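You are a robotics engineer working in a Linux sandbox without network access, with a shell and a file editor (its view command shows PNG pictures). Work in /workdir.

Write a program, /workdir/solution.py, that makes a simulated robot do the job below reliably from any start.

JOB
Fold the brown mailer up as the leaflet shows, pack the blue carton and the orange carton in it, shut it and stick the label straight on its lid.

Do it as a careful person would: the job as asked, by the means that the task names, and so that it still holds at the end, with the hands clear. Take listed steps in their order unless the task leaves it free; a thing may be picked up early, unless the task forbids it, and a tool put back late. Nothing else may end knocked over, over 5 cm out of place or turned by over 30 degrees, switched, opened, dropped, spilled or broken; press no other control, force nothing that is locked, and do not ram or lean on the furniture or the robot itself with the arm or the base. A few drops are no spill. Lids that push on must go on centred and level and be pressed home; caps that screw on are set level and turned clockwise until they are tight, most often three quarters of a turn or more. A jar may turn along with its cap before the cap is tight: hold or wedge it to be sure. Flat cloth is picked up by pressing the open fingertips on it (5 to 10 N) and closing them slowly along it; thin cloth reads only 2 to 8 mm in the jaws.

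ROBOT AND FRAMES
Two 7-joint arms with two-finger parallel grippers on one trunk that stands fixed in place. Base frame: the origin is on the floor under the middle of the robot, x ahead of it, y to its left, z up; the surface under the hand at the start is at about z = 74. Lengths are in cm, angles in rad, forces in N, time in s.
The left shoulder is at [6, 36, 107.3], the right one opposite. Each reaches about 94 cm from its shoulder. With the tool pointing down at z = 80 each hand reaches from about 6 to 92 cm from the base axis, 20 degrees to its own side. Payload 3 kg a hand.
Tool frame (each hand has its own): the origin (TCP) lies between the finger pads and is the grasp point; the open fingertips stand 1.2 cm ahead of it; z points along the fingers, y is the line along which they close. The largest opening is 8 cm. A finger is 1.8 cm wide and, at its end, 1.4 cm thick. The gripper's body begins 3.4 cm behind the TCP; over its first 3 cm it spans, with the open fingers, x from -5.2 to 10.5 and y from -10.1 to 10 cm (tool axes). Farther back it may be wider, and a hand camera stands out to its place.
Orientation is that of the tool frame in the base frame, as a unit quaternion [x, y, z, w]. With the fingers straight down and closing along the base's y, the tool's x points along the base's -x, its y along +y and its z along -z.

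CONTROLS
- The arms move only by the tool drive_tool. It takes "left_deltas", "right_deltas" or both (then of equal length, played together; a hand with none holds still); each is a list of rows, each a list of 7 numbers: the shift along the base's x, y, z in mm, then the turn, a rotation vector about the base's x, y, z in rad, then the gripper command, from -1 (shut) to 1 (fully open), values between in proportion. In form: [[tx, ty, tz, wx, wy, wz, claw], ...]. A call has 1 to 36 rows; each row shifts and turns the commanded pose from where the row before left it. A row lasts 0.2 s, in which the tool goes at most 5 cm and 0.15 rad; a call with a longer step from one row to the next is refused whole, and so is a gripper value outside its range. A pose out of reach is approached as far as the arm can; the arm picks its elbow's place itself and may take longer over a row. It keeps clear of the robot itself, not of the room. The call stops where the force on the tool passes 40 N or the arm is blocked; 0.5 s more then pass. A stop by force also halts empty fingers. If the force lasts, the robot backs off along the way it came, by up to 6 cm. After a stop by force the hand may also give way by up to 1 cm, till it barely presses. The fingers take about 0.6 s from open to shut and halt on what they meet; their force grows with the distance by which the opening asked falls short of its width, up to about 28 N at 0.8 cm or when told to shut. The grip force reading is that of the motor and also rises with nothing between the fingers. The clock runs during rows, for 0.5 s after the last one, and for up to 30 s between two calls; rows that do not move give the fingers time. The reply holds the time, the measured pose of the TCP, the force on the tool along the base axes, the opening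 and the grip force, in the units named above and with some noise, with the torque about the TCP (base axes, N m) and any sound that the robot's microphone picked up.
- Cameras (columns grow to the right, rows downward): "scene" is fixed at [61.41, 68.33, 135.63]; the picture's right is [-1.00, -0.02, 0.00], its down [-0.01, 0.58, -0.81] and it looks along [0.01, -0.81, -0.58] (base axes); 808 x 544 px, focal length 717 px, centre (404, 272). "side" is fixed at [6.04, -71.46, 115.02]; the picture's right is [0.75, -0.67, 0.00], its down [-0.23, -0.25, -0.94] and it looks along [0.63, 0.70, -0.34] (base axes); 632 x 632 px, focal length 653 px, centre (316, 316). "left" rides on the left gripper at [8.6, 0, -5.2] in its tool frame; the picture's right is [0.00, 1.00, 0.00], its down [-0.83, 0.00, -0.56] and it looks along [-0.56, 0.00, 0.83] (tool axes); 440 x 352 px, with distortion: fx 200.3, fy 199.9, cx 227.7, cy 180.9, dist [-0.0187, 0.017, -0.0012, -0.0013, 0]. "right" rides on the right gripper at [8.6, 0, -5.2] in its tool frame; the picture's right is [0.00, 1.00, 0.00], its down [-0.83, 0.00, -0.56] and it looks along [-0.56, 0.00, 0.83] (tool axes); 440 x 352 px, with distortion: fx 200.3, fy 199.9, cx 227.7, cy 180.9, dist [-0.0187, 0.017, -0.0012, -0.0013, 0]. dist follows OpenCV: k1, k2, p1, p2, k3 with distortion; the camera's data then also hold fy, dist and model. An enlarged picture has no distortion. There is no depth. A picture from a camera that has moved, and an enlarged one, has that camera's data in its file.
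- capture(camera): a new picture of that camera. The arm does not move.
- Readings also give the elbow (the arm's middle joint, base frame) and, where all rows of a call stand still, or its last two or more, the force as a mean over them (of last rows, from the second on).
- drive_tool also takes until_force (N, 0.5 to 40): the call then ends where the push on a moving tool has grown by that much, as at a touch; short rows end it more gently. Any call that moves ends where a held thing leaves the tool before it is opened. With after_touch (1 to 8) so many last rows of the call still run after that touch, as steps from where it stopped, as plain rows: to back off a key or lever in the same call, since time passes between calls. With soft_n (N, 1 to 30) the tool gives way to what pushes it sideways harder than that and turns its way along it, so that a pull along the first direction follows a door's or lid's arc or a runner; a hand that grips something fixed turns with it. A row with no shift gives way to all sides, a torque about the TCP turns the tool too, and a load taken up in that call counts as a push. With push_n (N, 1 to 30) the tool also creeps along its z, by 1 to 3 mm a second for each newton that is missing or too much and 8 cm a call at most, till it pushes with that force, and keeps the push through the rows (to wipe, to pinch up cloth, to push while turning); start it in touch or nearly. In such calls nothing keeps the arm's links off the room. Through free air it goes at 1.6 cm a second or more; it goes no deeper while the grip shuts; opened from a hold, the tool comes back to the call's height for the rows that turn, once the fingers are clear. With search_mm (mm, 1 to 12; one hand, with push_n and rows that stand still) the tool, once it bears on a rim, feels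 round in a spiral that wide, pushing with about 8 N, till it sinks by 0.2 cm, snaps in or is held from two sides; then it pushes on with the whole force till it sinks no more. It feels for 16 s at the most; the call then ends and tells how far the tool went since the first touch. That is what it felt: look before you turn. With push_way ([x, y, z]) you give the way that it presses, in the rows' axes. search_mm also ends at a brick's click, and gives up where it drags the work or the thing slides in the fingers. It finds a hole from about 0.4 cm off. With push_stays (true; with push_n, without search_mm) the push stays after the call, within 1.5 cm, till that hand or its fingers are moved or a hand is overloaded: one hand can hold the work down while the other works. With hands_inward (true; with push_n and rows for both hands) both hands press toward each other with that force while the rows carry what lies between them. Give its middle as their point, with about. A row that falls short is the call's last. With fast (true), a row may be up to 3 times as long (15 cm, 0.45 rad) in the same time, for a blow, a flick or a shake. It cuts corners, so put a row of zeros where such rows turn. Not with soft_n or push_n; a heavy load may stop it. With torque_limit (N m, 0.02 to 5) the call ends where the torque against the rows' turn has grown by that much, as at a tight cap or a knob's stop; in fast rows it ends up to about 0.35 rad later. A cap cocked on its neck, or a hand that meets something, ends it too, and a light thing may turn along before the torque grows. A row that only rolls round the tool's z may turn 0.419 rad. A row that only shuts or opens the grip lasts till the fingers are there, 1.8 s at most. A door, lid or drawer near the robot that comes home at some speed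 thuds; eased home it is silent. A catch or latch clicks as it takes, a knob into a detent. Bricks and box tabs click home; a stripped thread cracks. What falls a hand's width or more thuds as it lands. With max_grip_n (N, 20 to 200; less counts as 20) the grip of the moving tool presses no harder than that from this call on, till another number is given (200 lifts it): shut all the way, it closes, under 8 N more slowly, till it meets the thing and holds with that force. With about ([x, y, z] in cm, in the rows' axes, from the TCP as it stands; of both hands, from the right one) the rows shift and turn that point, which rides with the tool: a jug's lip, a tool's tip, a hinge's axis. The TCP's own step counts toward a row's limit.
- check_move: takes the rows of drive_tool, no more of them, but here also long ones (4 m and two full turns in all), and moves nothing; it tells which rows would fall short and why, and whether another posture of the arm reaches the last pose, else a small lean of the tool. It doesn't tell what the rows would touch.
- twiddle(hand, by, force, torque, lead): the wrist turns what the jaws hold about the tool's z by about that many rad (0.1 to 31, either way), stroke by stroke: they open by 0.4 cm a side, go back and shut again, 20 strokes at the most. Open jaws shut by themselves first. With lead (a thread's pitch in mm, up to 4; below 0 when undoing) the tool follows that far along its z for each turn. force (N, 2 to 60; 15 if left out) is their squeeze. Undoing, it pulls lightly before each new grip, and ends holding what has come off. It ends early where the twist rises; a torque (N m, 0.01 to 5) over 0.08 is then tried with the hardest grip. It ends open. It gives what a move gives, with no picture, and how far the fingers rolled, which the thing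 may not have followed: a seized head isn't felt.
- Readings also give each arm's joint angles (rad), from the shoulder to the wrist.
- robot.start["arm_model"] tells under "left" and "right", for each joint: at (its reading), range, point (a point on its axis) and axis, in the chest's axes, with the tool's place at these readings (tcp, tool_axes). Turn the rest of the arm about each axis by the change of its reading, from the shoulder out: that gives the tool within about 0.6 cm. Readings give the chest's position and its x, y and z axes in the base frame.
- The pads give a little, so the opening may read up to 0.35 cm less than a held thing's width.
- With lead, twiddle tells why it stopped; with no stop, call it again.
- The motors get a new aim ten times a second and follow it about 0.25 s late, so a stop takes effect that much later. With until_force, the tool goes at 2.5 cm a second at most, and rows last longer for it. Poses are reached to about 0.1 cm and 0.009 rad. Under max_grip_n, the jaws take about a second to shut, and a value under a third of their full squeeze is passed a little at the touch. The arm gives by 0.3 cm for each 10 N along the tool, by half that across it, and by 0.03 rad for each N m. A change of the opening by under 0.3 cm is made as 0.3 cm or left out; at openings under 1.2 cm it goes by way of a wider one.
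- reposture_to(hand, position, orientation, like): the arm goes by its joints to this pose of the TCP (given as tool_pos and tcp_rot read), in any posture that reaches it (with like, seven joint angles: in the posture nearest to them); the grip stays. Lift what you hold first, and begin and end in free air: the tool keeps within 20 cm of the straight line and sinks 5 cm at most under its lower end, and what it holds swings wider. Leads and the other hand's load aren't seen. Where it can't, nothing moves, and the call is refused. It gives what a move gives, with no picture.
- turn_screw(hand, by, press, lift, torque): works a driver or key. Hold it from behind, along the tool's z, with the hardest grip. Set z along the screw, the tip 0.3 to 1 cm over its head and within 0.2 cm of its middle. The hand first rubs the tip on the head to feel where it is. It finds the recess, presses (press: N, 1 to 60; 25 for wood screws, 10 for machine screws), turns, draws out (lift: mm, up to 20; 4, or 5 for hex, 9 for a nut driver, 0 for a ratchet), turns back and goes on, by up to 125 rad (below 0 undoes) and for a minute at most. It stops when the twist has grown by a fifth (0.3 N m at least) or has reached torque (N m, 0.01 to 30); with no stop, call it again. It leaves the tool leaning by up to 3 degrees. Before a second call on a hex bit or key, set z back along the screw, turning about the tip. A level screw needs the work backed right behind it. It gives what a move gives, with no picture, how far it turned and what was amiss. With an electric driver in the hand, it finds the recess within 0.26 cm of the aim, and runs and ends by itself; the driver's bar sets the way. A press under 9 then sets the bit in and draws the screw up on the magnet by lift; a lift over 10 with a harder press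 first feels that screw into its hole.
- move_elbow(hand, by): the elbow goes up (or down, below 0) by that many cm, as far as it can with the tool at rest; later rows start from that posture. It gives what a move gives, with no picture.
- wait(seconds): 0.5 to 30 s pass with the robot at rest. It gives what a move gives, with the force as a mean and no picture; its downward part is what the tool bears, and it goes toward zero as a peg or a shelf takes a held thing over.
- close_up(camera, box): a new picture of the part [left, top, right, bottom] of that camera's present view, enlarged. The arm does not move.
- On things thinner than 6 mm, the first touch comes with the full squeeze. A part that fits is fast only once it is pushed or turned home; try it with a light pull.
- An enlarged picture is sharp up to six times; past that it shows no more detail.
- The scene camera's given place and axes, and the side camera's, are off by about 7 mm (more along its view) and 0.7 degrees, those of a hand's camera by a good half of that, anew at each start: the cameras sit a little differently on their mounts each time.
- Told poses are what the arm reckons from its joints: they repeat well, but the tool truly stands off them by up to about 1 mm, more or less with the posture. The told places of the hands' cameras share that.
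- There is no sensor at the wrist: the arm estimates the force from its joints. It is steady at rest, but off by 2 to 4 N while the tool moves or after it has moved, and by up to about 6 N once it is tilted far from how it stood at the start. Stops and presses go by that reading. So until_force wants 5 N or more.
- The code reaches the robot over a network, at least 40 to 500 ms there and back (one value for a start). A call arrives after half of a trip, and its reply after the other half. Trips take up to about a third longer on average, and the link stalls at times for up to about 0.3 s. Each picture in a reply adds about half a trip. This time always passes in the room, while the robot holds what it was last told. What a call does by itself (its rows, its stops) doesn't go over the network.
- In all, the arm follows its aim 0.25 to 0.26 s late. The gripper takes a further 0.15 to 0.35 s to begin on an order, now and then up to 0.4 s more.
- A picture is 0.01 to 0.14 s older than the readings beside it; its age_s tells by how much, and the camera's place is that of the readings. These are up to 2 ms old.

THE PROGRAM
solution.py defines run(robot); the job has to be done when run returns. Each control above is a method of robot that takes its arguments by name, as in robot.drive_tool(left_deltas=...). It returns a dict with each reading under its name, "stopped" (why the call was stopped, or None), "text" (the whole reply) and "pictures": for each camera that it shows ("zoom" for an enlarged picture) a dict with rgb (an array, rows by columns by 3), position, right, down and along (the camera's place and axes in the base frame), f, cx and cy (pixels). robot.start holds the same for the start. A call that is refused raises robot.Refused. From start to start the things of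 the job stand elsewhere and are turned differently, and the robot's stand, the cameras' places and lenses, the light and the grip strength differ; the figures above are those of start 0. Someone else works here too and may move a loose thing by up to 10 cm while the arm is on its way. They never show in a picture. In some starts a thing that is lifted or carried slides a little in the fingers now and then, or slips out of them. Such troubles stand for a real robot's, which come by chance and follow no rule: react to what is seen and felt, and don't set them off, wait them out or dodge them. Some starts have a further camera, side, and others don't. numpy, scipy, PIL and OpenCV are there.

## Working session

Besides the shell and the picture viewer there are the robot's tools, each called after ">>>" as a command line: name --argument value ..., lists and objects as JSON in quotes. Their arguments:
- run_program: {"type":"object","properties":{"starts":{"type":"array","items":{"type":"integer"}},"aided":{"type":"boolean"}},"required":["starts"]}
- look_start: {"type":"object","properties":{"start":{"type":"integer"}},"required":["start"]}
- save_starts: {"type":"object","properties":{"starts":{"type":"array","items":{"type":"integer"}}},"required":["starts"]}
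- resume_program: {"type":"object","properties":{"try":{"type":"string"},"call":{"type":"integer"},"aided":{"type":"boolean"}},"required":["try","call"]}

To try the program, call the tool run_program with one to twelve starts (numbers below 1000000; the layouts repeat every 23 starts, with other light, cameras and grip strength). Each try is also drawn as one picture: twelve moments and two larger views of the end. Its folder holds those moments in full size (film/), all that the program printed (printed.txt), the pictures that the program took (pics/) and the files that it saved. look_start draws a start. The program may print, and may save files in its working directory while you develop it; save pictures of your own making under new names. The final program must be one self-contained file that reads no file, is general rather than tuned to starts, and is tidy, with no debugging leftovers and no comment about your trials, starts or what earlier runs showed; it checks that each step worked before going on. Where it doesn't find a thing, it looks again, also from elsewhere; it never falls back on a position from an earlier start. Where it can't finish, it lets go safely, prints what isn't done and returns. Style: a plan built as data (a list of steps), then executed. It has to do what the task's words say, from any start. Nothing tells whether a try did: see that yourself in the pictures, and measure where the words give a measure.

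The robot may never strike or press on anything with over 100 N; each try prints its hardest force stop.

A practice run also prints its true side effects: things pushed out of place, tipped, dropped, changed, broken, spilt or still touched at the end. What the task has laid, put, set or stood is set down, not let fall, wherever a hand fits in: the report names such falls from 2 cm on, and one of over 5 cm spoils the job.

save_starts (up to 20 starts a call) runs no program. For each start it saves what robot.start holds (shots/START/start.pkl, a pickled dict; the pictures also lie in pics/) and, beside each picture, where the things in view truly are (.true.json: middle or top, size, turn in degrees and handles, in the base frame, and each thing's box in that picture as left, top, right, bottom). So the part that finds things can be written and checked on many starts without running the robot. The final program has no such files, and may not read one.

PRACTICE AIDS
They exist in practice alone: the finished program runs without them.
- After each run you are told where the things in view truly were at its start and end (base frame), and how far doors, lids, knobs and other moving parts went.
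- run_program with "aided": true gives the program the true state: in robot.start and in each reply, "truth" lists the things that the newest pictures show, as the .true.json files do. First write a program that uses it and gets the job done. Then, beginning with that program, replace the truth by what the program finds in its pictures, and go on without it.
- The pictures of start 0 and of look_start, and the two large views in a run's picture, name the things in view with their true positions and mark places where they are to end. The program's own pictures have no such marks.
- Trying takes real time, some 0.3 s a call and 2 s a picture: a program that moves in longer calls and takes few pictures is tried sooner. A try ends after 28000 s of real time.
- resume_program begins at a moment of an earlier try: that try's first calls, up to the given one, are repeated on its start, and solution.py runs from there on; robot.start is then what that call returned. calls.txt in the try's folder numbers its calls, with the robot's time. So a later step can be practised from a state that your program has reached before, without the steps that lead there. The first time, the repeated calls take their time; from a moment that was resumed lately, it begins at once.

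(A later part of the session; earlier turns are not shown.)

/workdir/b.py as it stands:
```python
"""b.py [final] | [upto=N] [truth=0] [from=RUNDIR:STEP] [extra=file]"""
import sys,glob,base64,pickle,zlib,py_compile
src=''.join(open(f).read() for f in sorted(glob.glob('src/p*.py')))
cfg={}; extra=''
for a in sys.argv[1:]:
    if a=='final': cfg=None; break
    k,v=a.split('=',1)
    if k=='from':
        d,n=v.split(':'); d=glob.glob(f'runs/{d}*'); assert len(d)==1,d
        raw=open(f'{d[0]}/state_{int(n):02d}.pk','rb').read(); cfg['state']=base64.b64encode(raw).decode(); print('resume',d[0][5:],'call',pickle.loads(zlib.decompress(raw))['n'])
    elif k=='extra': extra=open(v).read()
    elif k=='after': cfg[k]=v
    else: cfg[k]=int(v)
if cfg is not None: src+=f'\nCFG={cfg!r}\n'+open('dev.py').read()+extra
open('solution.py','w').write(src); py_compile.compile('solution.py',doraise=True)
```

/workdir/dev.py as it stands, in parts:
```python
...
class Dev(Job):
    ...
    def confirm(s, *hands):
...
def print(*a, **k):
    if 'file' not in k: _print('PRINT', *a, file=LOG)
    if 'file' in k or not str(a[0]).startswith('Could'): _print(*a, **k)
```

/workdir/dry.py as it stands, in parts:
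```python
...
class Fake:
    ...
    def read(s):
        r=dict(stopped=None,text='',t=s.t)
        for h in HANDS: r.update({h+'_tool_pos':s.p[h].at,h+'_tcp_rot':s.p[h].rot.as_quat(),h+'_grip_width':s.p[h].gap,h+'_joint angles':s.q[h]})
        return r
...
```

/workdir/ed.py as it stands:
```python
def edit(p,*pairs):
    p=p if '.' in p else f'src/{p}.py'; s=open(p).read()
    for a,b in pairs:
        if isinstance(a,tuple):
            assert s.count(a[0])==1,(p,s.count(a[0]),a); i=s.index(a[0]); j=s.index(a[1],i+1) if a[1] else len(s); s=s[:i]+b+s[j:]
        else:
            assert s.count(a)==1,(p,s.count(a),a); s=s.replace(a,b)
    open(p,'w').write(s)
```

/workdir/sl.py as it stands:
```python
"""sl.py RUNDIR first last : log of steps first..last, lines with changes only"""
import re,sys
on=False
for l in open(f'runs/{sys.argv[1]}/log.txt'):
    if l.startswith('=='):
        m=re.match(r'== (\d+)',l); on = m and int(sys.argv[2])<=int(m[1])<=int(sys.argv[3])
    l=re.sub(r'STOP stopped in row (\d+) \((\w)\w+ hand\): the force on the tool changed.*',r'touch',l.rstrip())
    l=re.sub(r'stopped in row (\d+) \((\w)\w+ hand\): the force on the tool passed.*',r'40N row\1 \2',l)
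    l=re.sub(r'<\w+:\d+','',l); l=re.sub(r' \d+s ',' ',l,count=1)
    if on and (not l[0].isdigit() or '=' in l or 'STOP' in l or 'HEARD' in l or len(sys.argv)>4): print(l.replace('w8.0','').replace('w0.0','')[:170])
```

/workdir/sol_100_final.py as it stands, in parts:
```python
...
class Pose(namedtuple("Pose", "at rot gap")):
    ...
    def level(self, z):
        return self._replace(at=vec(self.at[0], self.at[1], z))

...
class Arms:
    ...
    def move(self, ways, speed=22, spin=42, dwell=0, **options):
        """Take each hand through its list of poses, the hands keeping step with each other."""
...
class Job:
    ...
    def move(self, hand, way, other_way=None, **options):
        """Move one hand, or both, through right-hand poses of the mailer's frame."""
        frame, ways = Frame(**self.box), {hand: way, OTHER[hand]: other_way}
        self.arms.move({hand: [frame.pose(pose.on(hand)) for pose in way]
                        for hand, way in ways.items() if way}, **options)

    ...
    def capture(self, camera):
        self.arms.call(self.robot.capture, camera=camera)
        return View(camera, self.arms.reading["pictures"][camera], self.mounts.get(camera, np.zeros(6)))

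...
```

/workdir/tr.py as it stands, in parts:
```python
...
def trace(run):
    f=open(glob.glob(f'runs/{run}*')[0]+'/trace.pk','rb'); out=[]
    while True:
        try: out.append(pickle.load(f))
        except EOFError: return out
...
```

```bash
cd /workdir && for s in 424 427 428 429; do echo == $s; grep -n -i "stop\|limit" runs/100_start$s/calls.txt | head; done; sed -n 14,75p runs/100_start428/calls.txt | tr '\n' ';' | cut -c1-2000; ls runs/100_start428/film runs/100_start428; ls runs/100_start428/pics | grep png | head -50 | tr '\n' ' '
```

```text
== 424
== 427
== 428
== 429
14 15.3 s drive_tool;15 15.6 s capture;16 15.9 s capture;17 19.6 s drive_tool;18 19.8 s capture;19 21.6 s drive_tool;20 23.1 s drive_tool;21 25.0 s drive_tool;22 26.1 s drive_tool;23 27.8 s drive_tool;24 28.9 s drive_tool;25 30.8 s drive_tool;26 32.5 s drive_tool;27 33.7 s drive_tool;28 36.4 s drive_tool;29 36.6 s capture;30 36.9 s capture;31 41.9 s drive_tool;32 42.1 s capture;33 43.8 s drive_tool;34 45.3 s drive_tool;35 47.3 s drive_tool;36 48.3 s drive_tool;37 49.8 s drive_tool;38 51.0 s drive_tool;39 52.9 s drive_tool;40 54.7 s drive_tool;41 55.8 s drive_tool;42 59.8 s drive_tool;43 60.0 s capture;44 60.3 s capture;45 65.7 s drive_tool;46 65.9 s capture;47 66.2 s capture;48 68.0 s drive_tool;49 70.2 s drive_tool;50 71.1 s drive_tool;51 73.6 s drive_tool;52 74.5 s drive_tool;53 80.7 s drive_tool;54 85.4 s drive_tool;55 85.6 s capture;56 86.0 s capture;57 92.1 s drive_tool;58 92.3 s capture;59 92.6 s capture;60 94.4 s drive_tool;61 96.8 s drive_tool;62 97.7 s drive_tool;63 100.4 s drive_tool;64 101.3 s drive_tool;65 107.5 s drive_tool;66 112.3 s drive_tool;67 114.5 s reposture_to;68 116.6 s reposture_to;69 116.8 s capture;70 117.2 s capture;71 122.7 s drive_tool;72 123.0 s capture;73 123.2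 s capture;74 125.0 s drive_tool;75 127.8 s drive_tool;
runs/100_start428:
calls.txt
film
film.png
pics
printed.txt
solution.py

runs/100_start428/film:
00_0s.png
01_28s.png
02_66s.png
03_108s.png
04_156s.png
05_218s.png
06_307s.png
07_433s.png
08_596s.png
09_699s.png
10_824s.png
11_949s.png
000_left.png 000_right.png 000_scene.png 000_side.png 001_scene.png 003_left.png 004_right.png 006_left.png 007_right.png 010_left.png 011_right.png 014_left.png 015_right.png 017_left.png 018_right.png 021_right.png 035_left.png 036_right.png 039_right.png 053_left.png 054_right.png 057_left.png 058_right.png 068_left.png 069_right.png 073_left.png 074_right.png 087_left.png 088_right.png 091_left.png 092_right.png 107_left.png 108_right.png 111_left.png 112_right.png 127_left.png 128_right.png 131_left.png 132_right.png 146_left.png 147_right.png 150_left.png 151_right.png 161_left.png 162_right.png 164_right.png 178_left.png 179_right.png 181_left.png 199_left.png 
```

```bash
cd /workdir && python3 - <<'E'
from ed import edit
edit('p8',('''        self.move("left", [thumb.level(12)])
        self.confirm("left")
        self.box.update(lid=90, tuck=90)
        self.move("left", [thumb], speed=6, dwell=2)
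''','''        self.move("left", [thumb.level(20)])
        self.confirm("left")
        self.box.update(lid=90, tuck=90)
        self.move("left", [thumb.level(10)])
        self.move("left", [thumb], speed=6, dwell=2)
'''))
E
sed -n 80,140p dev.py; python3 b.py upto=9
```

```text
        try: Job.look(s)
        finally:
            if CFG.get('scene', 1): s.capture('scene')
            s.dump('look', expected=expected, found=dict(s.box), t0=t0)
        if 'brown mailer' in r.truth:
            folds = {k: v for k, v in r.folds().items() if r.truth[LONG[k]]['t'] >= t0}; true = {**r.state('brown mailer'), **folds}
            def show(k): d = s.box.get(k, 0) - true[k]; return f"{SHORT[k]}={true[k]:.0f}" + (f"({d:+.0f})" if abs(d) > 4 and not CFG.get('truth', 0) else '')
            log('LOOK', f'{r.t:.0f}s err', err(s.box, true), ' '.join(show(k) for k in folds if abs(true[k] - s.shown.get(k, 0)) > 2.5 or abs(s.box.get(k, 0) - true[k]) > 6)); s.shown = {**s.shown, **folds}
            if CFG.get('truth', 0): s.box.update(true)
        else: log('LOOK', f'{r.t:.0f}s', ' '.join(f'{SHORT.get(k, k)}={v:.{int(k in "xy")}f}' for k, v in s.box.items() if k not in s.locked and k != 'z' and (k in 'xy' or abs(v - s.shown.get(k, 0)) > 2.5))); s.shown = dict(s.box)
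    shown = {}
    if CFG.get('truth', 0):
        def is_packed(s, c): return np.abs(Frame(**s.box).local_point(vec(*s.robot.truth[c + ' carton']['centre'])) - [0, 0, 1.4]).clip(0).dot([1 / 9, 1 / 5, 1]) < 1.3
        def label_is_on(s): return 'label' in s.robot.truth and np.linalg.norm(Frame(**s.box).local_point(vec(*s.robot.truth['label']['centre'])) - [3, 0, 5.6]) < 2
def run(robot):
    spy = Spy(robot)
    if 'left_tool_pos' not in spy.start: spy.start = {**robot.wait(seconds=.5), 'pictures': {}}
    job = Dev(spy); plan = make_plan(job); first = 0
    if 'state' in CFG:
        st = pickle.loads(zlib.decompress(base64.b64decode(CFG['state']))); first = st['step']; spy.n = st['n'] + 1; spy.truth = {**st['truth'], **spy.truth}
        spy.said = {}; job.__dict__.update(st['job']); job.clicks_before = dict.fromkeys(getattr(job, 'clicked', job.clicks_before), -1)
        if 'site' in st['job']: job.places = dict(edge=job.site, bench=job.bench, packing=job.bench, closing=job.closing); job.clicks_before = {h: -1 for h in job.clicked}; job.packed = set(list(CARTON_SLOTS)[:max(first - 12, 0)])
        job.title = 'resume'; job.look()
        if 'after' in CFG: exec(CFG['after'], globals(), dict(job=job))
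    for number, step in list(enumerate(plan))[first:CFG.get('upto', 99)]:
        job.title = step.title; log(f'== {number} {step.title} (call {spy.n})')
        save(f'state_{number:02d}.pk', step=number, n=spy.n, truth=spy.truth, job={k: v for k, v in job.__dict__.items() if k not in ('robot', 'arms', 'views', 'swivels')}, aim={h: tuple(p) for h, p in job.arms.aim.items()})
        try: carry_out(job, step._replace(tries=min(step.tries, CFG.get('tries', 99)) if step.tries <= 3 else step.tries))
        except Trouble as trouble:
            log('GAVE UP', step.title, trouble); print('GAVE UP', step.title, trouble); return
        except Exception: log(traceback.format_exc()); print('CRASH'); return
    save(f'state_{number + 1:02d}.pk', step=number + 1, n=spy.n, truth=spy.truth, job={k: v for k, v in job.__dict__.items() if k not in ('robot', 'arms', 'views', 'swivels')}, aim={h: tuple(p) for h, p in job.arms.aim.items()})
    log('END', spy.t); print('END')
_print = print
def print(*a, **k):
    if 'file' not in k: _print('PRINT', *a, file=LOG)
    if 'file' in k or not str(a[0]).startswith('Could'): _print(*a, **k)
```

>>> run_program --starts '[428,429]' --aided true

```text
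start 428: the program ran to its end; ended at 358 s after 172 calls; force stops 0; side effects: none; picture: runs/101_start428/film.png
truly, at the start (base frame, cm): brown mailer middle [66.9, 2.6, 74.1], turned 152.0 degrees; blue carton middle [72.2, -27.0, 75.1], turned -17.0 degrees; brown mailer inside top [66.7, 2.2, 74.3], turned 152.0 degrees; orange carton middle [56.8, -29.2, 75.1], turned -69.0 degrees; label middle [68.5, 27.0, 81.5], turned -58.0 degrees; brown mailer tuck flap middle [55.8, -18.1, 74.1], turned to -0.0 degrees (shut 90.0, open 0.0); brown mailer lid middle [59.4, -11.5, 74.1], turned to -0.0 degrees (shut 90.0, open 0.0); brown mailer right front ear middle [61.0, 14.7, 74.1], turned to -0.0 degrees (shut 90.0, open 0.0); label feeder middle [72.3, 29.5, 77.7], turned -58.0 degrees; brown mailer left lid wing middle [67.8, -16.1, 74.1], turned to 0.0 degrees (shut 90.0, open 0.0); brown mailer right lid wing middle [50.8, -7.1, 74.1], turned to 0.0 degrees (shut 90.0, open 0.0); brown mailer right outer wall middle [56.7, 8.0, 74.1], turned to -0.0 degrees (shut 90.0, open 0.0); brown mailer front wall middle [70.6, 9.7, 74.1], turned to 0.0 degrees (shut 90.0, open 0.0); brown mailer right wall top middle [54.1, 9.4, 74.1], turned to 0.0 degrees (shut 90.0, open 0.0); brown mailer right inner wall middle [51.5, 10.8, 74.1], turned to 0.0 degrees (shut 90.0, open 0.0); brown mailer back wall middle [63.1, -4.5, 74.1], turned to -0.0 degrees (shut 90.0, open 0.0)
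truly, at the end (base frame, cm): brown mailer middle [58.7, -8.1, 74.1], turned -89.0 degrees; blue carton middle [80.5, -28.3, 75.1], turned 0.0 degrees; brown mailer inside top [59.1, -8.1, 74.3], turned -89.0 degrees; orange carton middle [56.7, -42.0, 75.1], turned -90.0 degrees; label middle [68.5, 27.0, 81.5], turned -58.0 degrees; brown mailer left lid wing middle [65.9, 1.6, 84.6], turned to 0.4 degrees (shut 90.0, open 0.0); brown mailer right lid wing middle [65.8, -17.6, 84.7], turned to 8.5 degrees (shut 90.0, open 0.0); brown mailer left inner wall middle [58.5, 9.3, 74.2], turned to 0.3 degrees (shut 90.0, open 0.0); brown mailer right inner wall middle [58.9, -25.5, 74.2], turned to 0.1 degrees (shut 90.0, open 0.0); brown mailer left back ear middle [65.2, 2.7, 76.5], turned to -20.6 degrees (shut 90.0, open 0.0); brown mailer left wall top middle [58.5, 6.4, 74.2], turned to -0.4 degrees (shut 90.0, open 0.0); brown mailer right wall top middle [58.9, -22.6, 74.2], turned to 0.3 degrees (shut 90.0, open 0.0); brown mailer right back ear middle [62.3, -16.6, 77.0], turned to 87.2 degrees (shut 90.0, open 0.0); label feeder middle [72.3, 29.5, 77.7], turned -58.0 degrees; brown mailer left outer wall middle [58.6, 3.4, 74.2], turned to 0.0 degrees (shut 90.0, open 0.0); brown mailer right outer wall middle [58.8, -19.6, 74.1], turned to -0.0 degrees (shut 90.0, open 0.0)
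truly, parts that move: brown mailer tuck flap turns from 90 (shut) to 0 (open) degrees: -0 at the start, -0 to -0 on the way, 0 at the end; brown mailer lid turns from 90 (shut) to 0 (open) degrees: -0 at the start, -0 to 11.4 on the way, 0 at the end; brown mailer right front ear turns from 90 (shut) to 0 (open) degrees: -0 at the start, -27.9 to 146.6 on the way, 85.4 at the end; brown mailer left lid wing turns from 90 (shut) to 0 (open) degrees: 0 at the start, 0 to 0.5 on the way, 0.4 at the end; brown mailer right lid wing turns from 90 (shut) to 0 (open) degrees: 0 at the start, 0 to 25 on the way, 8.5 at the end; brown mailer right outer wall turns from 90 (shut) to 0 (open) degrees: -0 at the start, -1.1 to 0.3 on the way, -0 at the end; brown mailer front wall turns from 90 (shut) to 0 (open) degrees: 0 at the start, -0.7 to 146.9 on the way, 85.3 at the end; brown mailer right wall top turns from 90 (shut) to 0 (open) degrees: 0 at the start, -0.4 to 0.3 on the way, 0.3 at the end
END

start 429: the program ran to its end; ended at 345 s after 160 calls; force stops 0; side effects: none; picture: runs/101_start429/film.png
truly, at the start (base frame, cm): brown mailer middle [61.4, 11.5, 74.1], turned -163.0 degrees; blue carton middle [48.6, -24.5, 75.1], turned 69.0 degrees; brown mailer inside top [61.5, 11.1, 74.3], turned -163.0 degrees; orange carton middle [60.5, -28.7, 75.1], turned 91.0 degrees; label middle [51.9, 32.8, 81.5], turned -68.0 degrees; label feeder middle [56.1, 34.5, 77.7], turned -68.0 degrees; brown mailer right lid wing middle [57.0, -6.7, 74.1], turned to 0.0 degrees (shut 90.0, open 0.0); brown mailer front wall middle [59.0, 19.1, 74.1], turned to 0.0 degrees (shut 90.0, open 0.0); brown mailer left front ear middle [69.4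, 22.3, 74.1], turned to -0.0 degrees (shut 90.0, open 0.0); brown mailer tuck flap middle [68.4, -10.9, 74.1], turned to -0.0 degrees (shut 90.0, open 0.0); brown mailer left outer wall middle [72.4, 14.9, 74.1], turned to -0.0 degrees (shut 90.0, open 0.0); brown mailer lid middle [66.2, -3.8, 74.1], turned to -0.0 degrees (shut 90.0, open 0.0); brown mailer right back ear middle [53.4, 0.7, 74.1], turned to 0.0 degrees (shut 90.0, open 0.0); brown mailer right front ear middle [48.7, 15.8, 74.1], turned to -0.0 degrees (shut 90.0, open 0.0); brown mailer left wall top middle [75.3, 15.8, 74.1], turned to 0.0 degrees (shut 90.0, open 0.0); brown mailer left inner wall middle [78.0, 16.7, 74.1], turned to 0.0 degrees (shut 90.0, open 0.0)
truly, at the end (base frame, cm): brown mailer middle [57.3, -4.0, 74.2], turned -89.0 degrees; blue carton middle [48.6, -29.0, 75.1], turned 90.0 degrees; brown mailer inside top [57.7, -4.0, 74.3], turned -89.0 degrees; orange carton middle [64.7, -36.0, 75.1], turned 90.0 degrees; label middle [51.9, 32.8, 81.5], turned -68.0 degrees; brown mailer left lid wing middle [64.3, 5.8, 84.7], turned to 0.5 degrees (shut 90.0, open 0.0); brown mailer right lid wing middle [64.4, -13.5, 84.7], turned to 8.0 degrees (shut 90.0, open 0.0); brown mailer right inner wall middle [57.6, -21.4, 74.2], turned to 0.1 degrees (shut 90.0, open 0.0); brown mailer left inner wall middle [57.0, 13.4, 74.1], turned to 0.4 degrees (shut 90.0, open 0.0); brown mailer left back ear middle [63.8, 6.8, 76.5], turned to -23.8 degrees (shut 90.0, open 0.0); brown mailer right wall top middle [57.6, -18.5, 74.2], turned to 0.1 degrees (shut 90.0, open 0.0); brown mailer left wall top middle [57.0, 10.5, 74.2], turned to -0.4 degrees (shut 90.0, open 0.0); label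 feeder middle [56.1, 34.5, 77.7], turned -68.0 degrees; brown mailer right back ear middle [61.0, -12.6, 77.0], turned to 86.4 degrees (shut 90.0, open 0.0); brown mailer tuck flap middle [65.7, -3.8, 92.0], turned to 0.0 degrees (shut 90.0, open 0.0); brown mailer right outer wall middle [57.5, -15.5, 74.2], turned to 0.0 degrees (shut 90.0, open 0.0)
truly, parts that move: brown mailer right lid wing turns from 90 (shut) to 0 (open) degrees: 0 at the start, 0 to 24.9 on the way, 8 at the end; brown mailer front wall turns from 90 (shut) to 0 (open) degrees: 0 at the start, -0.1 to 146.8 on the way, 85.2 at the end; brown mailer left front ear turns from 90 (shut) to 0 (open) degrees: -0 at the start, -27.9 to 0.1 on the way, -12.5 at the end; brown mailer tuck flap turns from 90 (shut) to 0 (open) degrees: -0 at the start, -0 to -0 on the way, 0 at the end; brown mailer left outer wall turns from 90 (shut) to 0 (open) degrees: -0 at the start, -0.4 to 4 on the way, 0 at the end; brown mailer lid turns from 90 (shut) to 0 (open) degrees: -0 at the start, -0.9 to 11.4 on the way, -0.4 at the end; brown mailer right back ear turns from 90 (shut) to 0 (open) degrees: 0 at the start, -50.1 to 148.2 on the way, 86.4 at the end; brown mailer right front ear turns from 90 (shut) to 0 (open) degrees: -0 at the start, -27.9 to 148.2 on the way, 86.6 at the end
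END
```

```bash
cd /workdir && sed -n 71,150p runs/100_start428/calls.txt | sed 's/drive_tool/d/;s/capture/C/;s/ s / /' | tr '\n' ';'; echo; echo; sed -n 120,190p runs/100_start429/calls.txt | sed 's/drive_tool/d/;s/capture/C/;s/ s / /' | tr '\n' ';'; echo; echo; sed -n 290,370p runs/100_start424/calls.txt | sed 's/drive_tool/d/;s/capture/C/;s/ s / /' | tr '\n' ';'; echo; python3 sl.py 101_start428 3 3 | cut -c1-200
```

```text
71 122.7 d;72 123.0 C;73 123.2 C;74 125.0 d;75 127.8 d;76 128.7 d;77 130.8 d;78 131.8 d;79 133.4 d;80 134.9 d;81 136.9 d;82 138.4 d;83 140.1 d;84 144.1 d;85 145.2 reposture_to;86 145.6 C;87 146.1 C;88 151.2 d;89 151.4 C;90 151.7 C;91 153.4 d;92 156.2 d;93 157.1 d;94 159.5 d;95 160.4 d;96 161.9 d;97 163.5 d;98 165.2 d;99 166.7 d;100 168.4 d;101 172.3 d;102 173.6 reposture_to;103 173.8 C;104 174.1 C;105 179.1 d;106 179.3 C;107 179.6 C;108 181.3 d;109 184.1 d;110 185.0 d;111 187.3 d;112 188.2 d;113 189.7 d;114 191.0 d;115 193.3 d;116 195.0 d;117 199.4 d;118 200.8 reposture_to;119 200.9 C;120 201.3 C;121 206.3 d;122 206.4 C;123 206.8 C;124 208.5 d;125 210.8 d;126 211.8 d;127 214.3 d;128 215.2 d;129 217.7 d;130 221.7 d;131 223.0 reposture_to;132 223.2 C;133 223.5 C;134 228.8 d;135 229.0 C;136 230.5 d;137 232.3 d;138 234.0 d;139 235.9 d;140 242.6 d;141 250.3 d;142 251.5 d;143 253.2 d;144 254.5 d;145 259.4 d;146 259.6 C;147 259.9 C;148 267.9 d;149 268.1 C;150 270.5 d;

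120 260.3 d;121 262.4 d;122 264.0 d;123 265.5 d;124 268.4 d;125 270.2 reposture_to;126 270.4 C;127 270.8 C;128 276.6 reposture_to;129 278.3 d;130 278.6 C;131 280.4 d;132 282.0 d;133 283.8 d;134 285.7 d;135 290.0 d;136 292.3 d;137 293.9 d;138 295.6 d;139 298.6 d;140 300.3 d;141 301.9 d;142 303.6 d;143 305.1 d;144 306.9 d;145 310.4 d;146 312.9 reposture_to;147 313.2 C;148 313.6 C;149 319.2 reposture_to;150 320.9 d;151 321.2 C;152 322.7 d;153 324.5 d;154 326.2 d;155 328.2 d;156 332.5 d;157 334.9 d;158 336.4 d;159 338.1 d;160 346.1 d;161 347.8 d;162 350.3 d;163 352.5 d;164 360.4 d;165 362.2 d;166 364.9 d;167 366.3 d;168 370.4 d;169 372.9 reposture_to;170 373.1 C;171 373.6 C;172 378.6 reposture_to;173 380.4 d;174 380.6 C;175 382.0 d;176 383.7 d;177 385.4 d;178 387.3 d;179 391.6 d;180 394.0 d;181 395.6 d;182 397.3 d;183 405.2 d;184 406.9 d;185 409.6 d;186 411.8 d;187 419.7 d;188 421.4 d;189 424.1 d;190 425.5 d;

290 605.7 d;291 608.2 d;292 608.3 C;293 608.4 C;294 612.4 d;295 612.4 C;296 614.0 d;297 615.8 d;298 619.9 d;299 621.7 d;300 623.2 d;301 626.9 d;302 631.2 reposture_to;303 631.3 C;304 631.3 C;305 635.5 d;306 635.5 C;307 637.1 d;308 638.9 d;309 643.9 d;310 645.3 d;311 647.3 d;312 648.5 d;313 651.3 d;314 651.3 C;315 651.4 C;316 655.5 d;317 655.5 C;318 657.4 d;319 658.8 d;320 659.5 d;321 660.7 d;322 662.1 d;323 663.4 d;324 666.0 d;325 666.1 C;326 666.1 C;327 670.3 d;328 670.4 C;329 671.8 d;330 677.2 d;331 679.1 d;332 681.7 d;333 681.8 C;334 681.8 C;335 689.3 d;336 689.4 C;337 693.4 d;338 696.0 d;339 698.9 d;340 700.6 d;341 703.0 d;342 709.2 d;343 709.2 C;344 709.3 C;345 713.3 d;346 713.3 C;347 717.0 d;348 719.7 d;349 719.8 C;350 719.9 C;351 724.0 d;352 724.1 C;353 725.5 reposture_to;354 727.2 d;355 729.2 d;356 733.0 d;357 734.3 d;358 738.4 d;359 740.0 d;360 740.0 C;361 743.6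 d;362 743.7 C;363 743.8 C;364 745.2 d;365 747.6 d;366 749.2 d;367 751.5 d;368 753.1 d;369 755.7 d;370 760.2 d;
== 3 slide the mailer to the table's edge (call 47)
56 slide:1425 L[1,0,0] R[0,0,3] Ro=-1 M=(54.9,-1.9,0.2,-171)
LOOK err [ 0.02 -0.04 -0.48]
69 slide:1425 L[-1,-1,1] R[2,2,1] fw=-1 Ro=0 M=(54.6,-7.9,0.2,-93)
LOOK err [-0.06 -0.12 -0.04]
83 slide:1425 L[0,0,0] R[1,2,1] M=(55.5,-8.0,0.2,-93)
LOOK err [-0.01  0.    0.34]
```

```bash
cd /workdir && cat > solution.py <<'E'
import numpy as np
def run(robot):
    print(robot.start.get("text"))
    for c in ("scene","side","left","right"):
        try: robot.capture(camera=c)
        except robot.Refused: pass
E
```

```text
(no output)
```

>>> resume_program --try "100_start428" --call 79 --aided true

```text
start 428: the program ran to its end; ended at 135 s after 4 calls; force stops 1, the hardest at 40 N; side effects: none; picture: runs/102_start428/film.png
truly, at the start (base frame, cm): brown mailer middle [66.9, 2.6, 74.1], turned 152.0 degrees; blue carton middle [72.2, -27.0, 75.1], turned -17.0 degrees; brown mailer inside top [66.7, 2.2, 74.3], turned 152.0 degrees; orange carton middle [56.8, -29.2, 75.1], turned -69.0 degrees; label middle [68.5, 27.0, 81.5], turned -58.0 degrees; brown mailer tuck flap middle [55.8, -18.1, 74.1], turned to -0.0 degrees (shut 90.0, open 0.0); brown mailer lid middle [59.4, -11.5, 74.1], turned to -0.0 degrees (shut 90.0, open 0.0); brown mailer right front ear middle [61.0, 14.7, 74.1], turned to -0.0 degrees (shut 90.0, open 0.0); label feeder middle [72.3, 29.5, 77.7], turned -58.0 degrees; brown mailer left lid wing middle [67.8, -16.1, 74.1], turned to 0.0 degrees (shut 90.0, open 0.0); brown mailer right lid wing middle [50.8, -7.1, 74.1], turned to 0.0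 degrees (shut 90.0, open 0.0); brown mailer right outer wall middle [56.7, 8.0, 74.1], turned to -0.0 degrees (shut 90.0, open 0.0); brown mailer front wall middle [70.6, 9.7, 74.1], turned to 0.0 degrees (shut 90.0, open 0.0); brown mailer right wall top middle [54.1, 9.4, 74.1], turned to 0.0 degrees (shut 90.0, open 0.0); brown mailer right inner wall middle [51.5, 10.8, 74.1], turned to 0.0 degrees (shut 90.0, open 0.0); brown mailer back wall middle [63.1, -4.5, 74.1], turned to -0.0 degrees (shut 90.0, open 0.0)
truly, at the end (base frame, cm): brown mailer middle [52.5, -6.8, 74.2], turned -100.0 degrees; blue carton middle [80.5, -28.2, 75.1], turned 0.0 degrees; orange carton middle [56.7, -42.0, 75.1], turned -90.0 degrees; label middle [68.5, 27.0, 81.5], turned -58.0 degrees; brown mailer left wall top middle [54.9, 7.5, 74.2], turned to -0.5 degrees (shut 90.0, open 0.0); brown mailer left inner wall middle [55.4, 10.3, 74.2], turned to 0.4 degrees (shut 90.0, open 0.0); brown mailer right back ear middle [58.5, -18.8, 74.2], turned to 0.0 degrees (shut 90.0, open 0.0); brown mailer left outer wall middle [54.4, 4.5, 74.2], turned to 0.0 degrees (shut 90.0, open 0.0); brown mailer left front ear middle [46.5, 5.2, 74.1], turned to -1.3 degrees (shut 90.0, open 0.0); brown mailer right wall top middle [50.0, -21.1, 74.2], turned to -0.2 degrees (shut 90.0, open 0.0); brown mailer right inner wall middle [49.6, -24.0, 74.2], turned to -0.3 degrees (shut 90.0, open 0.0); brown mailer right outer wall middle [50.5, -18.2, 74.2], turned to 0.3 degrees (shut 90.0, open 0.0); brown mailer right lid wing middle [66.7, -19.0, 74.2], turned to 0.2 degrees (shut 90.0, open 0.0); brown mailer left back ear middle [62.1, 2.5, 74.2], turned to 0.2 degrees (shut 90.0,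 open 0.0); brown mailer back wall middle [60.4, -8.2, 74.2], turned to -0.0 degrees (shut 90.0, open 0.0); brown mailer front wall middle [44.6, -5.5, 74.2], turned to 0.7 degrees (shut 90.0, open 0.0)
truly, parts that move: brown mailer tuck flap turns from 90 (shut) to 0 (open) degrees: -0 at the start, -0 to 0.2 on the way, 0.2 at the end; brown mailer lid turns from 90 (shut) to 0 (open) degrees: -0 at the start, -0 to 0.1 on the way, 0.1 at the end; brown mailer right front ear turns from 90 (shut) to 0 (open) degrees: -0 at the start, -0 to -0 on the way, 0 at the end; brown mailer left lid wing turns from 90 (shut) to 0 (open) degrees: 0 at the start, 0 to 0 on the way, 0 at the end; brown mailer right lid wing turns from 90 (shut) to 0 (open) degrees: 0 at the start, 0 to 0.2 on the way, 0.2 at the end; brown mailer right outer wall turns from 90 (shut) to 0 (open) degrees: -0 at the start, -1.3 to 0.4 on the way, 0.3 at the end; brown mailer front wall turns from 90 (shut) to 0 (open) degrees: 0 at the start, -0.3 to 0.7 on the way, 0.7 at the end; brown mailer right wall top turns from 90 (shut) to 0 (open) degrees: 0 at the start, -0.7 to 0 on the way, -0.2 at the end
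t: 133.4
left_tool_pos: [51.52, 9.54, 75.56]
left_tcp_rot: [0.004, 1.0, 0.0, -0.002]
left_ft_force: [0.9, -0.7, 1.6]
left_moment: [0.18, 0.11, -0.08]
left_grip_width: 0.06
left_grasp_force: 0.1
left_joint angles: [0.41, 0.555, 0.096, 2.255, -0.148, 0.34, 0.625]
left_elbow: [27.4, 25.79, 129.79]
right_tool_pos: [58.01, -23.19, 75.29]
right_tcp_rot: [0.0, 1.0, -0.001, -0.002]
right_ft_force: [1.0, -0.1, -0.4]
right_moment: [0.0, 0.14, 0.07]
right_grip_width: 0.0
right_grasp_force: 34.3
right_joint angles: [0.138, 0.576, 0.087, 2.22, -0.14, 0.354, 0.342]
right_elbow: [29.8, -32.0, 129.3]
left joints allow a turn about the tool's z of: [4.887, -2.269]
right joints allow a turn about the tool's z of: [2.618, -4.538]
chest position: [0.01, -0.01, 107.3]
chest axes: [[1.0, 0.0, -0.0001], [0.0, 1.0, 0.0001], [0.0001, -0.0001, 1.0]]
stops so far: 1, the hardest at 40 N
stopped in row 5 (left hand): the force on the tool passed its limit at 40 N (the readings are from after the stop); the commanded pose is now the measured one
```

```bash
cd /workdir && ls runs/102_start428/pics | tr '\n' ' '; python3 - <<'E'
import cv2,glob,numpy as np
fs=sorted(glob.glob('runs/102_start428/pics/*.png'))[-4:]
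ims=[cv2.imread(f) for f in fs]; ims=[cv2.resize(i,(int(i.shape[1]*480/i.shape[0]),480)) for i in ims]
w=max(ims[0].shape[1]+ims[1].shape[1],ims[2].shape[1]+ims[3].shape[1])
rows=[np.pad(np.hstack(p),((0,0),(0,w-sum(i.shape[1] for i in p)),(0,0))) for p in (ims[:2],ims[2:])]
cv2.imwrite('v/a.png',np.vstack(rows))
E
```

```text
101_scene.json 101_scene.png 102_side.json 102_side.png 103_left.json 103_left.png 104_right.json 104_right.png 
```

View /workdir/v/a.png

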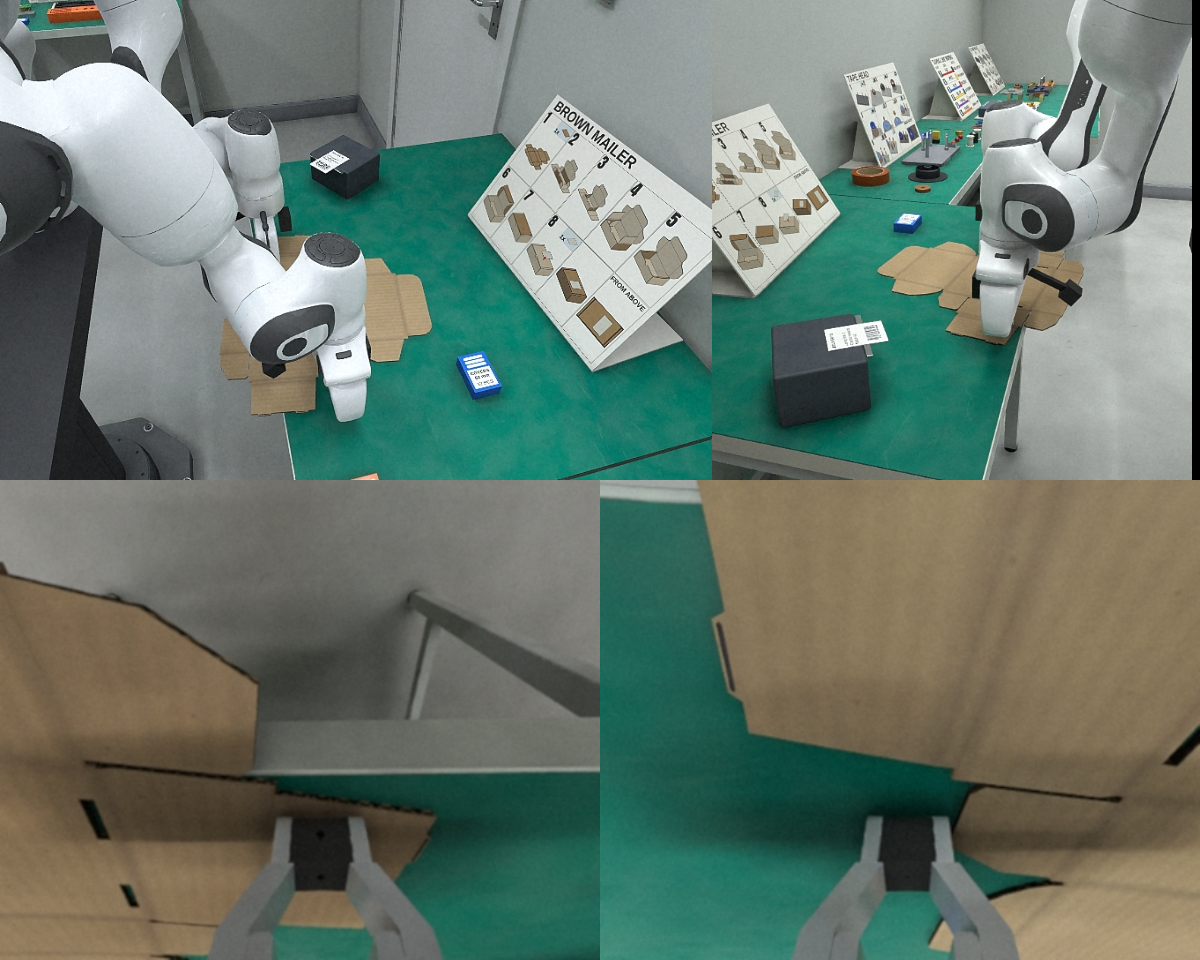

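```bash
cd /workdir && cat > t89.py <<'E'
import glob,pickle,numpy as np
def load(f):
    out=[]
    with open(f,'rb') as h:
        while True:
            try: out.append(pickle.load(h))
            except Exception: return out
rows=[]
for f in sorted(glob.glob('runs/0[789]*/trace.pk')+glob.glob('runs/1*/trace.pk')):
    tr=load(f); felt={}
    for i,c in enumerate(tr):
        if not c['where'] or not c['where'][0].startswith('slide'): felt={}; continue
        kw=c['kw']; r=c['r']
        if 'until_force' in kw:
            h='left' if 'left_deltas' in kw else 'right'
            felt[h]=(r[h+'_tool_pos'][2]-75.2,bool(r['stopped']),r[h+'_tool_pos'][0])
        elif len(felt)==2 and 'left_deltas' in kw and 'right_deltas' in kw:
            p=tr[i-1]['r']
            rows.append((f[5:-9],c['n'],felt['left'],felt['right'],p['left_tool_pos'][2]-75.2,p['right_tool_pos'][2]-75.2,r['stopped'],len(kw['left_deltas']))); felt={}
print(len(rows))
for k in (2,3):
    z=np.array([r[k][0] for r in rows if r[k][1]]); print('felt',np.percentile(z,[0,5,25,50,75,95,100]).round(2),'no contact',sum(not r[k][1] for r in rows))
for r in rows:
    if r[6] or not r[2][1] or not r[3][1]:
        print(r[0],r[1],'L %.2f %d x%.0f'%r[2],'R %.2f %d x%.0f'%r[3],'z %.2f %.2f'%r[4:6],r[7],(r[6] or '')[:32])
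E
python3 t89.py
```

```text
204
felt [-0.08 -0.02  0.02  0.04  0.06  0.12  0.44] no contact 24
felt [-0.07 -0.01  0.02  0.04  0.06  0.12  0.45] no contact 23
074_start133 51 L 0.36 1 x85 R 0.21 1 x54 z 0.49 0.22 31 stopped in row 4 (right hand): t
074_start133 72 L 0.39 1 x85 R 0.12 1 x54 z 0.50 0.20 30 stopped in row 13 (right hand): 
078_start197 68 L 0.04 1 x61 R -0.79 0 x43 z 0.11 0.13 20 
078_start198 79 L 0.04 1 x69 R -0.78 0 x41 z 0.22 0.18 28 
078_start198 92 L -0.88 0 x48 R 0.04 1 x59 z 0.12 0.14 6 
078_start199 67 L 0.04 1 x66 R -0.95 0 x31 z 0.15 -0.01 17 
078_start200 82 L -0.72 0 x37 R 0.04 1 x68 z 0.16 0.17 26 
078_start205 25 L 0.04 1 x51 R -0.04 1 x76 z 0.12 0.16 36 stopped in row 36 (right hand): 
078_start205 43 L -0.84 0 x46 R -0.05 1 x68 z 0.10 0.15 28 stopped in row 27 (right hand): 
078_start205 77 L -0.82 0 x40 R -0.06 1 x57 z 0.10 0.16 9 
078_start206 39 L -0.77 0 x41 R -0.02 1 x65 z 0.23 0.22 23 
078_start207 49 L 0.04 1 x67 R -0.86 0 x43 z 0.12 0.12 25 
078_start216 79 L -0.80 0 x37 R 0.03 1 x61 z 0.19 0.15 10 
078_start217 37 L -0.86 0 x41 R 0.01 1 x68 z 0.12 0.16 26 stopped in row 14 (left hand): t
078_start217 56 L -0.74 0 x35 R 0.01 1 x67 z 0.22 0.12 17 
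078_start218 53 L 0.06 1 x60 R 0.01 1 x43 z 0.15 0.18 19 stopped in row 19 (left hand): t
082_start220 80 L 0.05 1 x61 R -0.52 0 x43 z 0.12 0.21 20 
082_start221 91 L 0.07 1 x73 R -0.52 0 x40 z 0.15 0.18 31 
082_start221 104 L -0.55 0 x48 R 0.09 1 x60 z 0.15 0.19 6 
082_start222 66 L 0.10 1 x65 R -0.43 0 x31 z 0.18 0.23 16 
082_start223 66 L -0.55 0 x37 R 0.04 1 x67 z 0.13 0.14 25 
082_start223 78 L -0.56 0 x34 R 0.05 1 x66 z 0.16 0.17 14 
082_start224 57 L -0.50 0 x43 R 0.00 1 x80 z 0.19 0.15 13 
082_start224 69 L 0.07 1 x60 R -0.59 0 x46 z 0.16 0.11 20 
082_start225 51 L 0.01 1 x71 R -0.60 0 x48 z 0.13 0.09 24 
082_start227 80 L 0.10 1 x69 R -0.55 0 x34 z 0.21 0.11 19 
082_start229 37 L -0.56 0 x41 R 0.05 1 x65 z 0.09 0.14 23 
083_start248 51 L 0.06 1 x71 R -0.52 0 x48 z 0.16 0.10 25 
084_start271 51 L 0.00 1 x72 R -0.47 0 x48 z 0.19 0.20 25 
084_start274 37 L -0.42 0 x47 R 0.05 1 x63 z 0.25 0.14 4 
084_start276 65 L -0.42 0 x43 R 0.04 1 x56 z 0.22 0.13 4 
085_start279 51 L -0.51 0 x33 R 0.00 1 x66 z 0.17 0.15 17 
085_start284 38 L -0.57 0 x46 R 0.05 1 x63 z 0.16 0.12 6 
085_start285 66 L -0.51 0 x41 R 0.08 1 x69 z 0.18 0.18 25 
085_start286 37 L -0.55 0 x41 R 0.02 1 x69 z 0.17 0.18 28 
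085_start287 51 L 0.06 1 x60 R -0.62 0 x43 z 0.17 0.08 20 stopped in row 10 (right hand): 
085_start297 25 L 0.06 1 x51 R -0.01 1 x76 z 0.16 0.09 36 stopped in row 36 (right hand): 
085_start297 43 L -0.56 0 x46 R 0.02 1 x67 z 0.23 0.14 29 
087_start284 38 L -0.61 0 x46 R 0.03 1 x63 z 0.12 0.13 6 
088_start289 66 L 0.05 1 x66 R -0.55 0 x41 z 0.16 0.17 23 
088_start289 80 L -0.58 0 x43 R 0.04 1 x56 z 0.13 0.17 4 
088_start290 66 L 0.07 1 x66 R -0.48 0 x42 z 0.16 0.25 25 
088_start292 97 L -0.44 0 x37 R 0.01 1 x74 z 0.21 0.19 36 stopped in row 20 (left hand): t
088_start292 115 L -0.02 1 x41 R 0.02 1 x71 z 0.20 0.13 29 stopped in row 19 (left hand): t
088_start293 59 L -0.68 0 x43 R 0.05 1 x79 z 0.04 0.15 13 
088_start293 71 L 0.03 1 x59 R -0.52 0 x46 z 0.13 0.23 19 
088_start294 51 L 0.09 1 x75 R -0.41 0 x47 z 0.16 0.30 28 stopped in row 19 (right hand): 
088_start294 70 L 0.07 1 x56 R -0.47 0 x45 z 0.18 0.32 23 stopped in row 14 (right hand): 
088_start294 91 L 0.08 1 x58 R -0.56 0 x46 z 0.17 0.15 22 stopped in row 16 (right hand): 
088_start294 110 L 0.08 1 x57 R -0.54 0 x48 z 0.17 0.12 21 
088_start296 65 L 0.08 1 x70 R -0.55 0 x35 z 0.17 0.20 19 
101_start428 69 L 0.01 1 x69 R -0.49 0 x41 z 0.13 0.17 28 
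101_start429 69 L -0.01 1 x65 R -0.56 0 x31 z 0.19 0.17 17 
```

```bash
cd /workdir && cat > t90.py <<'E'
import glob,pickle,numpy as np,re,zlib
from scipy.spatial.transform import Rotation as R
def load(f):
    out=[]
    with open(f,'rb') as h:
        while True:
            try: out.append(pickle.load(h))
            except Exception: return out
for f in sorted(glob.glob('runs/07[5-9]*/trace.pk')+glob.glob('runs/0[89]*/trace.pk')+glob.glob('runs/1*/trace.pk')):
    tr=load(f); d=f[:-9]
    for i,c in enumerate(tr):
        if not c['where'] or not c['where'][0].startswith('slide'): continue
        kw=c['kw']; r=c['r']
        if r['stopped'] and 'until_force' not in kw:
            m=re.search(r'row (\d+) \((\w+) hand',r['stopped'])
            if not m: print(d,r['stopped']); continue
            n,h=int(m[1]),m[2]
            edge=float(re.search(r"site \{'x': (?:np.float64\()?([\d.]+)",open(d+'/log.txt').read())[1])-6.7
            p=tr[i-1]['r']; rows=np.array(kw[h+'_deltas']); at=np.array(p[h+'_tool_pos'])+np.cumsum(rows[:,:3],0)/10
            print(d[5:],c['n'],h,'row',n,'/',len(rows),'edge %.1f'%edge,'from',np.round(p[h+'_tool_pos'],1),'aim',at[max(n-3,0)].round(1)[:2],at[n-1].round(1)[:2],'now',np.round(r[h+'_tool_pos'],2),'F',np.round(r['left_ft_force']),np.round(r['right_ft_force']),re.search(r'at \d+ N',r['stopped'])[0])
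E
python3 t90.py; grep -h "the hardest" -r runs/*/printed.txt | head -3; grep -ho "passed its limit at [0-9]* N" runs/0[789]*/log.txt runs/1*/printed.txt runs/092*/printed.txt | sort | uniq -c
```

```text
076_start173 48 right row 13 / 21 edge 44.2 from [ 57.4 -30.1  75.4] aim [ 48.5 -27.9] [ 50.3 -28.6] now [ 48.57 -28.03  75.38] F [1. 1. 1.] [-1.  1.  0.] at 40 N
076_start178 38 left row 6 / 6 edge 49.2 from [83.6 12.8 75.5] aim [79.3 10.6] [78.9  9.6] now [78.58  9.58 75.53] F [ 0. -0.  1.] [0. 2. 1.] at 40 N
076_start179 39 right row 10 / 21 edge 54.2 from [ 67.6 -20.5  75.4] aim [ 63.3 -10.8] [ 65.8 -10.4] now [ 63.74 -10.73  75.51] F [ 2.  0. -0.] [-1. -0.  2.] at 40 N
076_start179 55 right row 15 / 20 edge 54.2 from [ 65.2 -16.1  75.3] aim [71.5 -7.9] [73.4 -6.4] now [71.55 -7.65 75.23] F [1. 1. 1.] [ 1. -1.  0.] at 40 N
076_start181 70 right row 16 / 23 edge 44.2 from [ 77.5 -10.7  75.2] aim [ 66.8 -22.5] [ 68.8 -20.8] now [ 66.39 -22.8   75.28] F [ 0.  0. -0.] [-0.  0. -1.] at 40 N
076_start181 86 right row 12 / 25 edge 44.2 from [ 40.2 -12.2  75.3] aim [ 44.3 -18.9] [ 45.8 -20.3] now [ 43.1  -18.    75.24] F [ 2.  0. -0.] [-1.  1. -2.] at 48 N
078_start205 25 right row 36 / 36 edge 49.2 from [ 76.2 -40.   75.4] aim [ 48.1 -23.1] [ 49.1 -23.6] now [ 49.12 -23.09  75.48] F [ 2. -1.  1.] [-1.  1.  0.] at 40 N
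078_start205 43 right row 27 / 28 edge 49.2 from [ 67.4 -35.1  75.4] aim [ 46.5 -23.1] [ 49.5 -23.1] now [ 47.46 -23.16  75.48] F [ 0. -4.  8.] [-0. -1. -1.] at 40 N
078_start217 37 left row 14 / 26 edge 49.2 from [41.3 15.3 75.3] aim [47.9 22.9] [49.7 23.9] now [48.13 23.07 75.4 ] F [-1.  5.  3.] [-0. -4.  1.] at 40 N
078_start218 53 left row 19 / 19 edge 44.2 from [60.  11.8 75.4] aim [43.4  7.1] [44.   7.6] now [43.79  7.31 75.26] F [0. 3. 2.] [ 2. -2.  1.] at 40 N
stops so far: 1, the hardest at 40 N
    174 passed its limit at 40 N
      2 passed its limit at 41 N
      7 passed its limit at 42 N
      4 passed its limit at 43 N
      6 passed its limit at 44 N
      8 passed its limit at 45 N
      1 passed its limit at 46 N
      4 passed its limit at 47 N
      4 passed its limit at 48 N
      1 passed its limit at 49 N
      2 passed its limit at 50 N
      1 passed its limit at 53 N
      2 passed its limit at 54 N
      4 passed its limit at 57 N
      2 passed its limit at 58 NTraceback (most recent call last):
  File "/workdir/t90.py", line 19, in <module>
    p=tr[i-1]['r']; rows=np.array(kw[h+'_deltas']); at=np.array(p[h+'_tool_pos'])+np.cumsum(rows[:,:3],0)/10
                                                                ~^^^^^^^^^^^^^^^
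KeyError: 'right_tool_pos'
```

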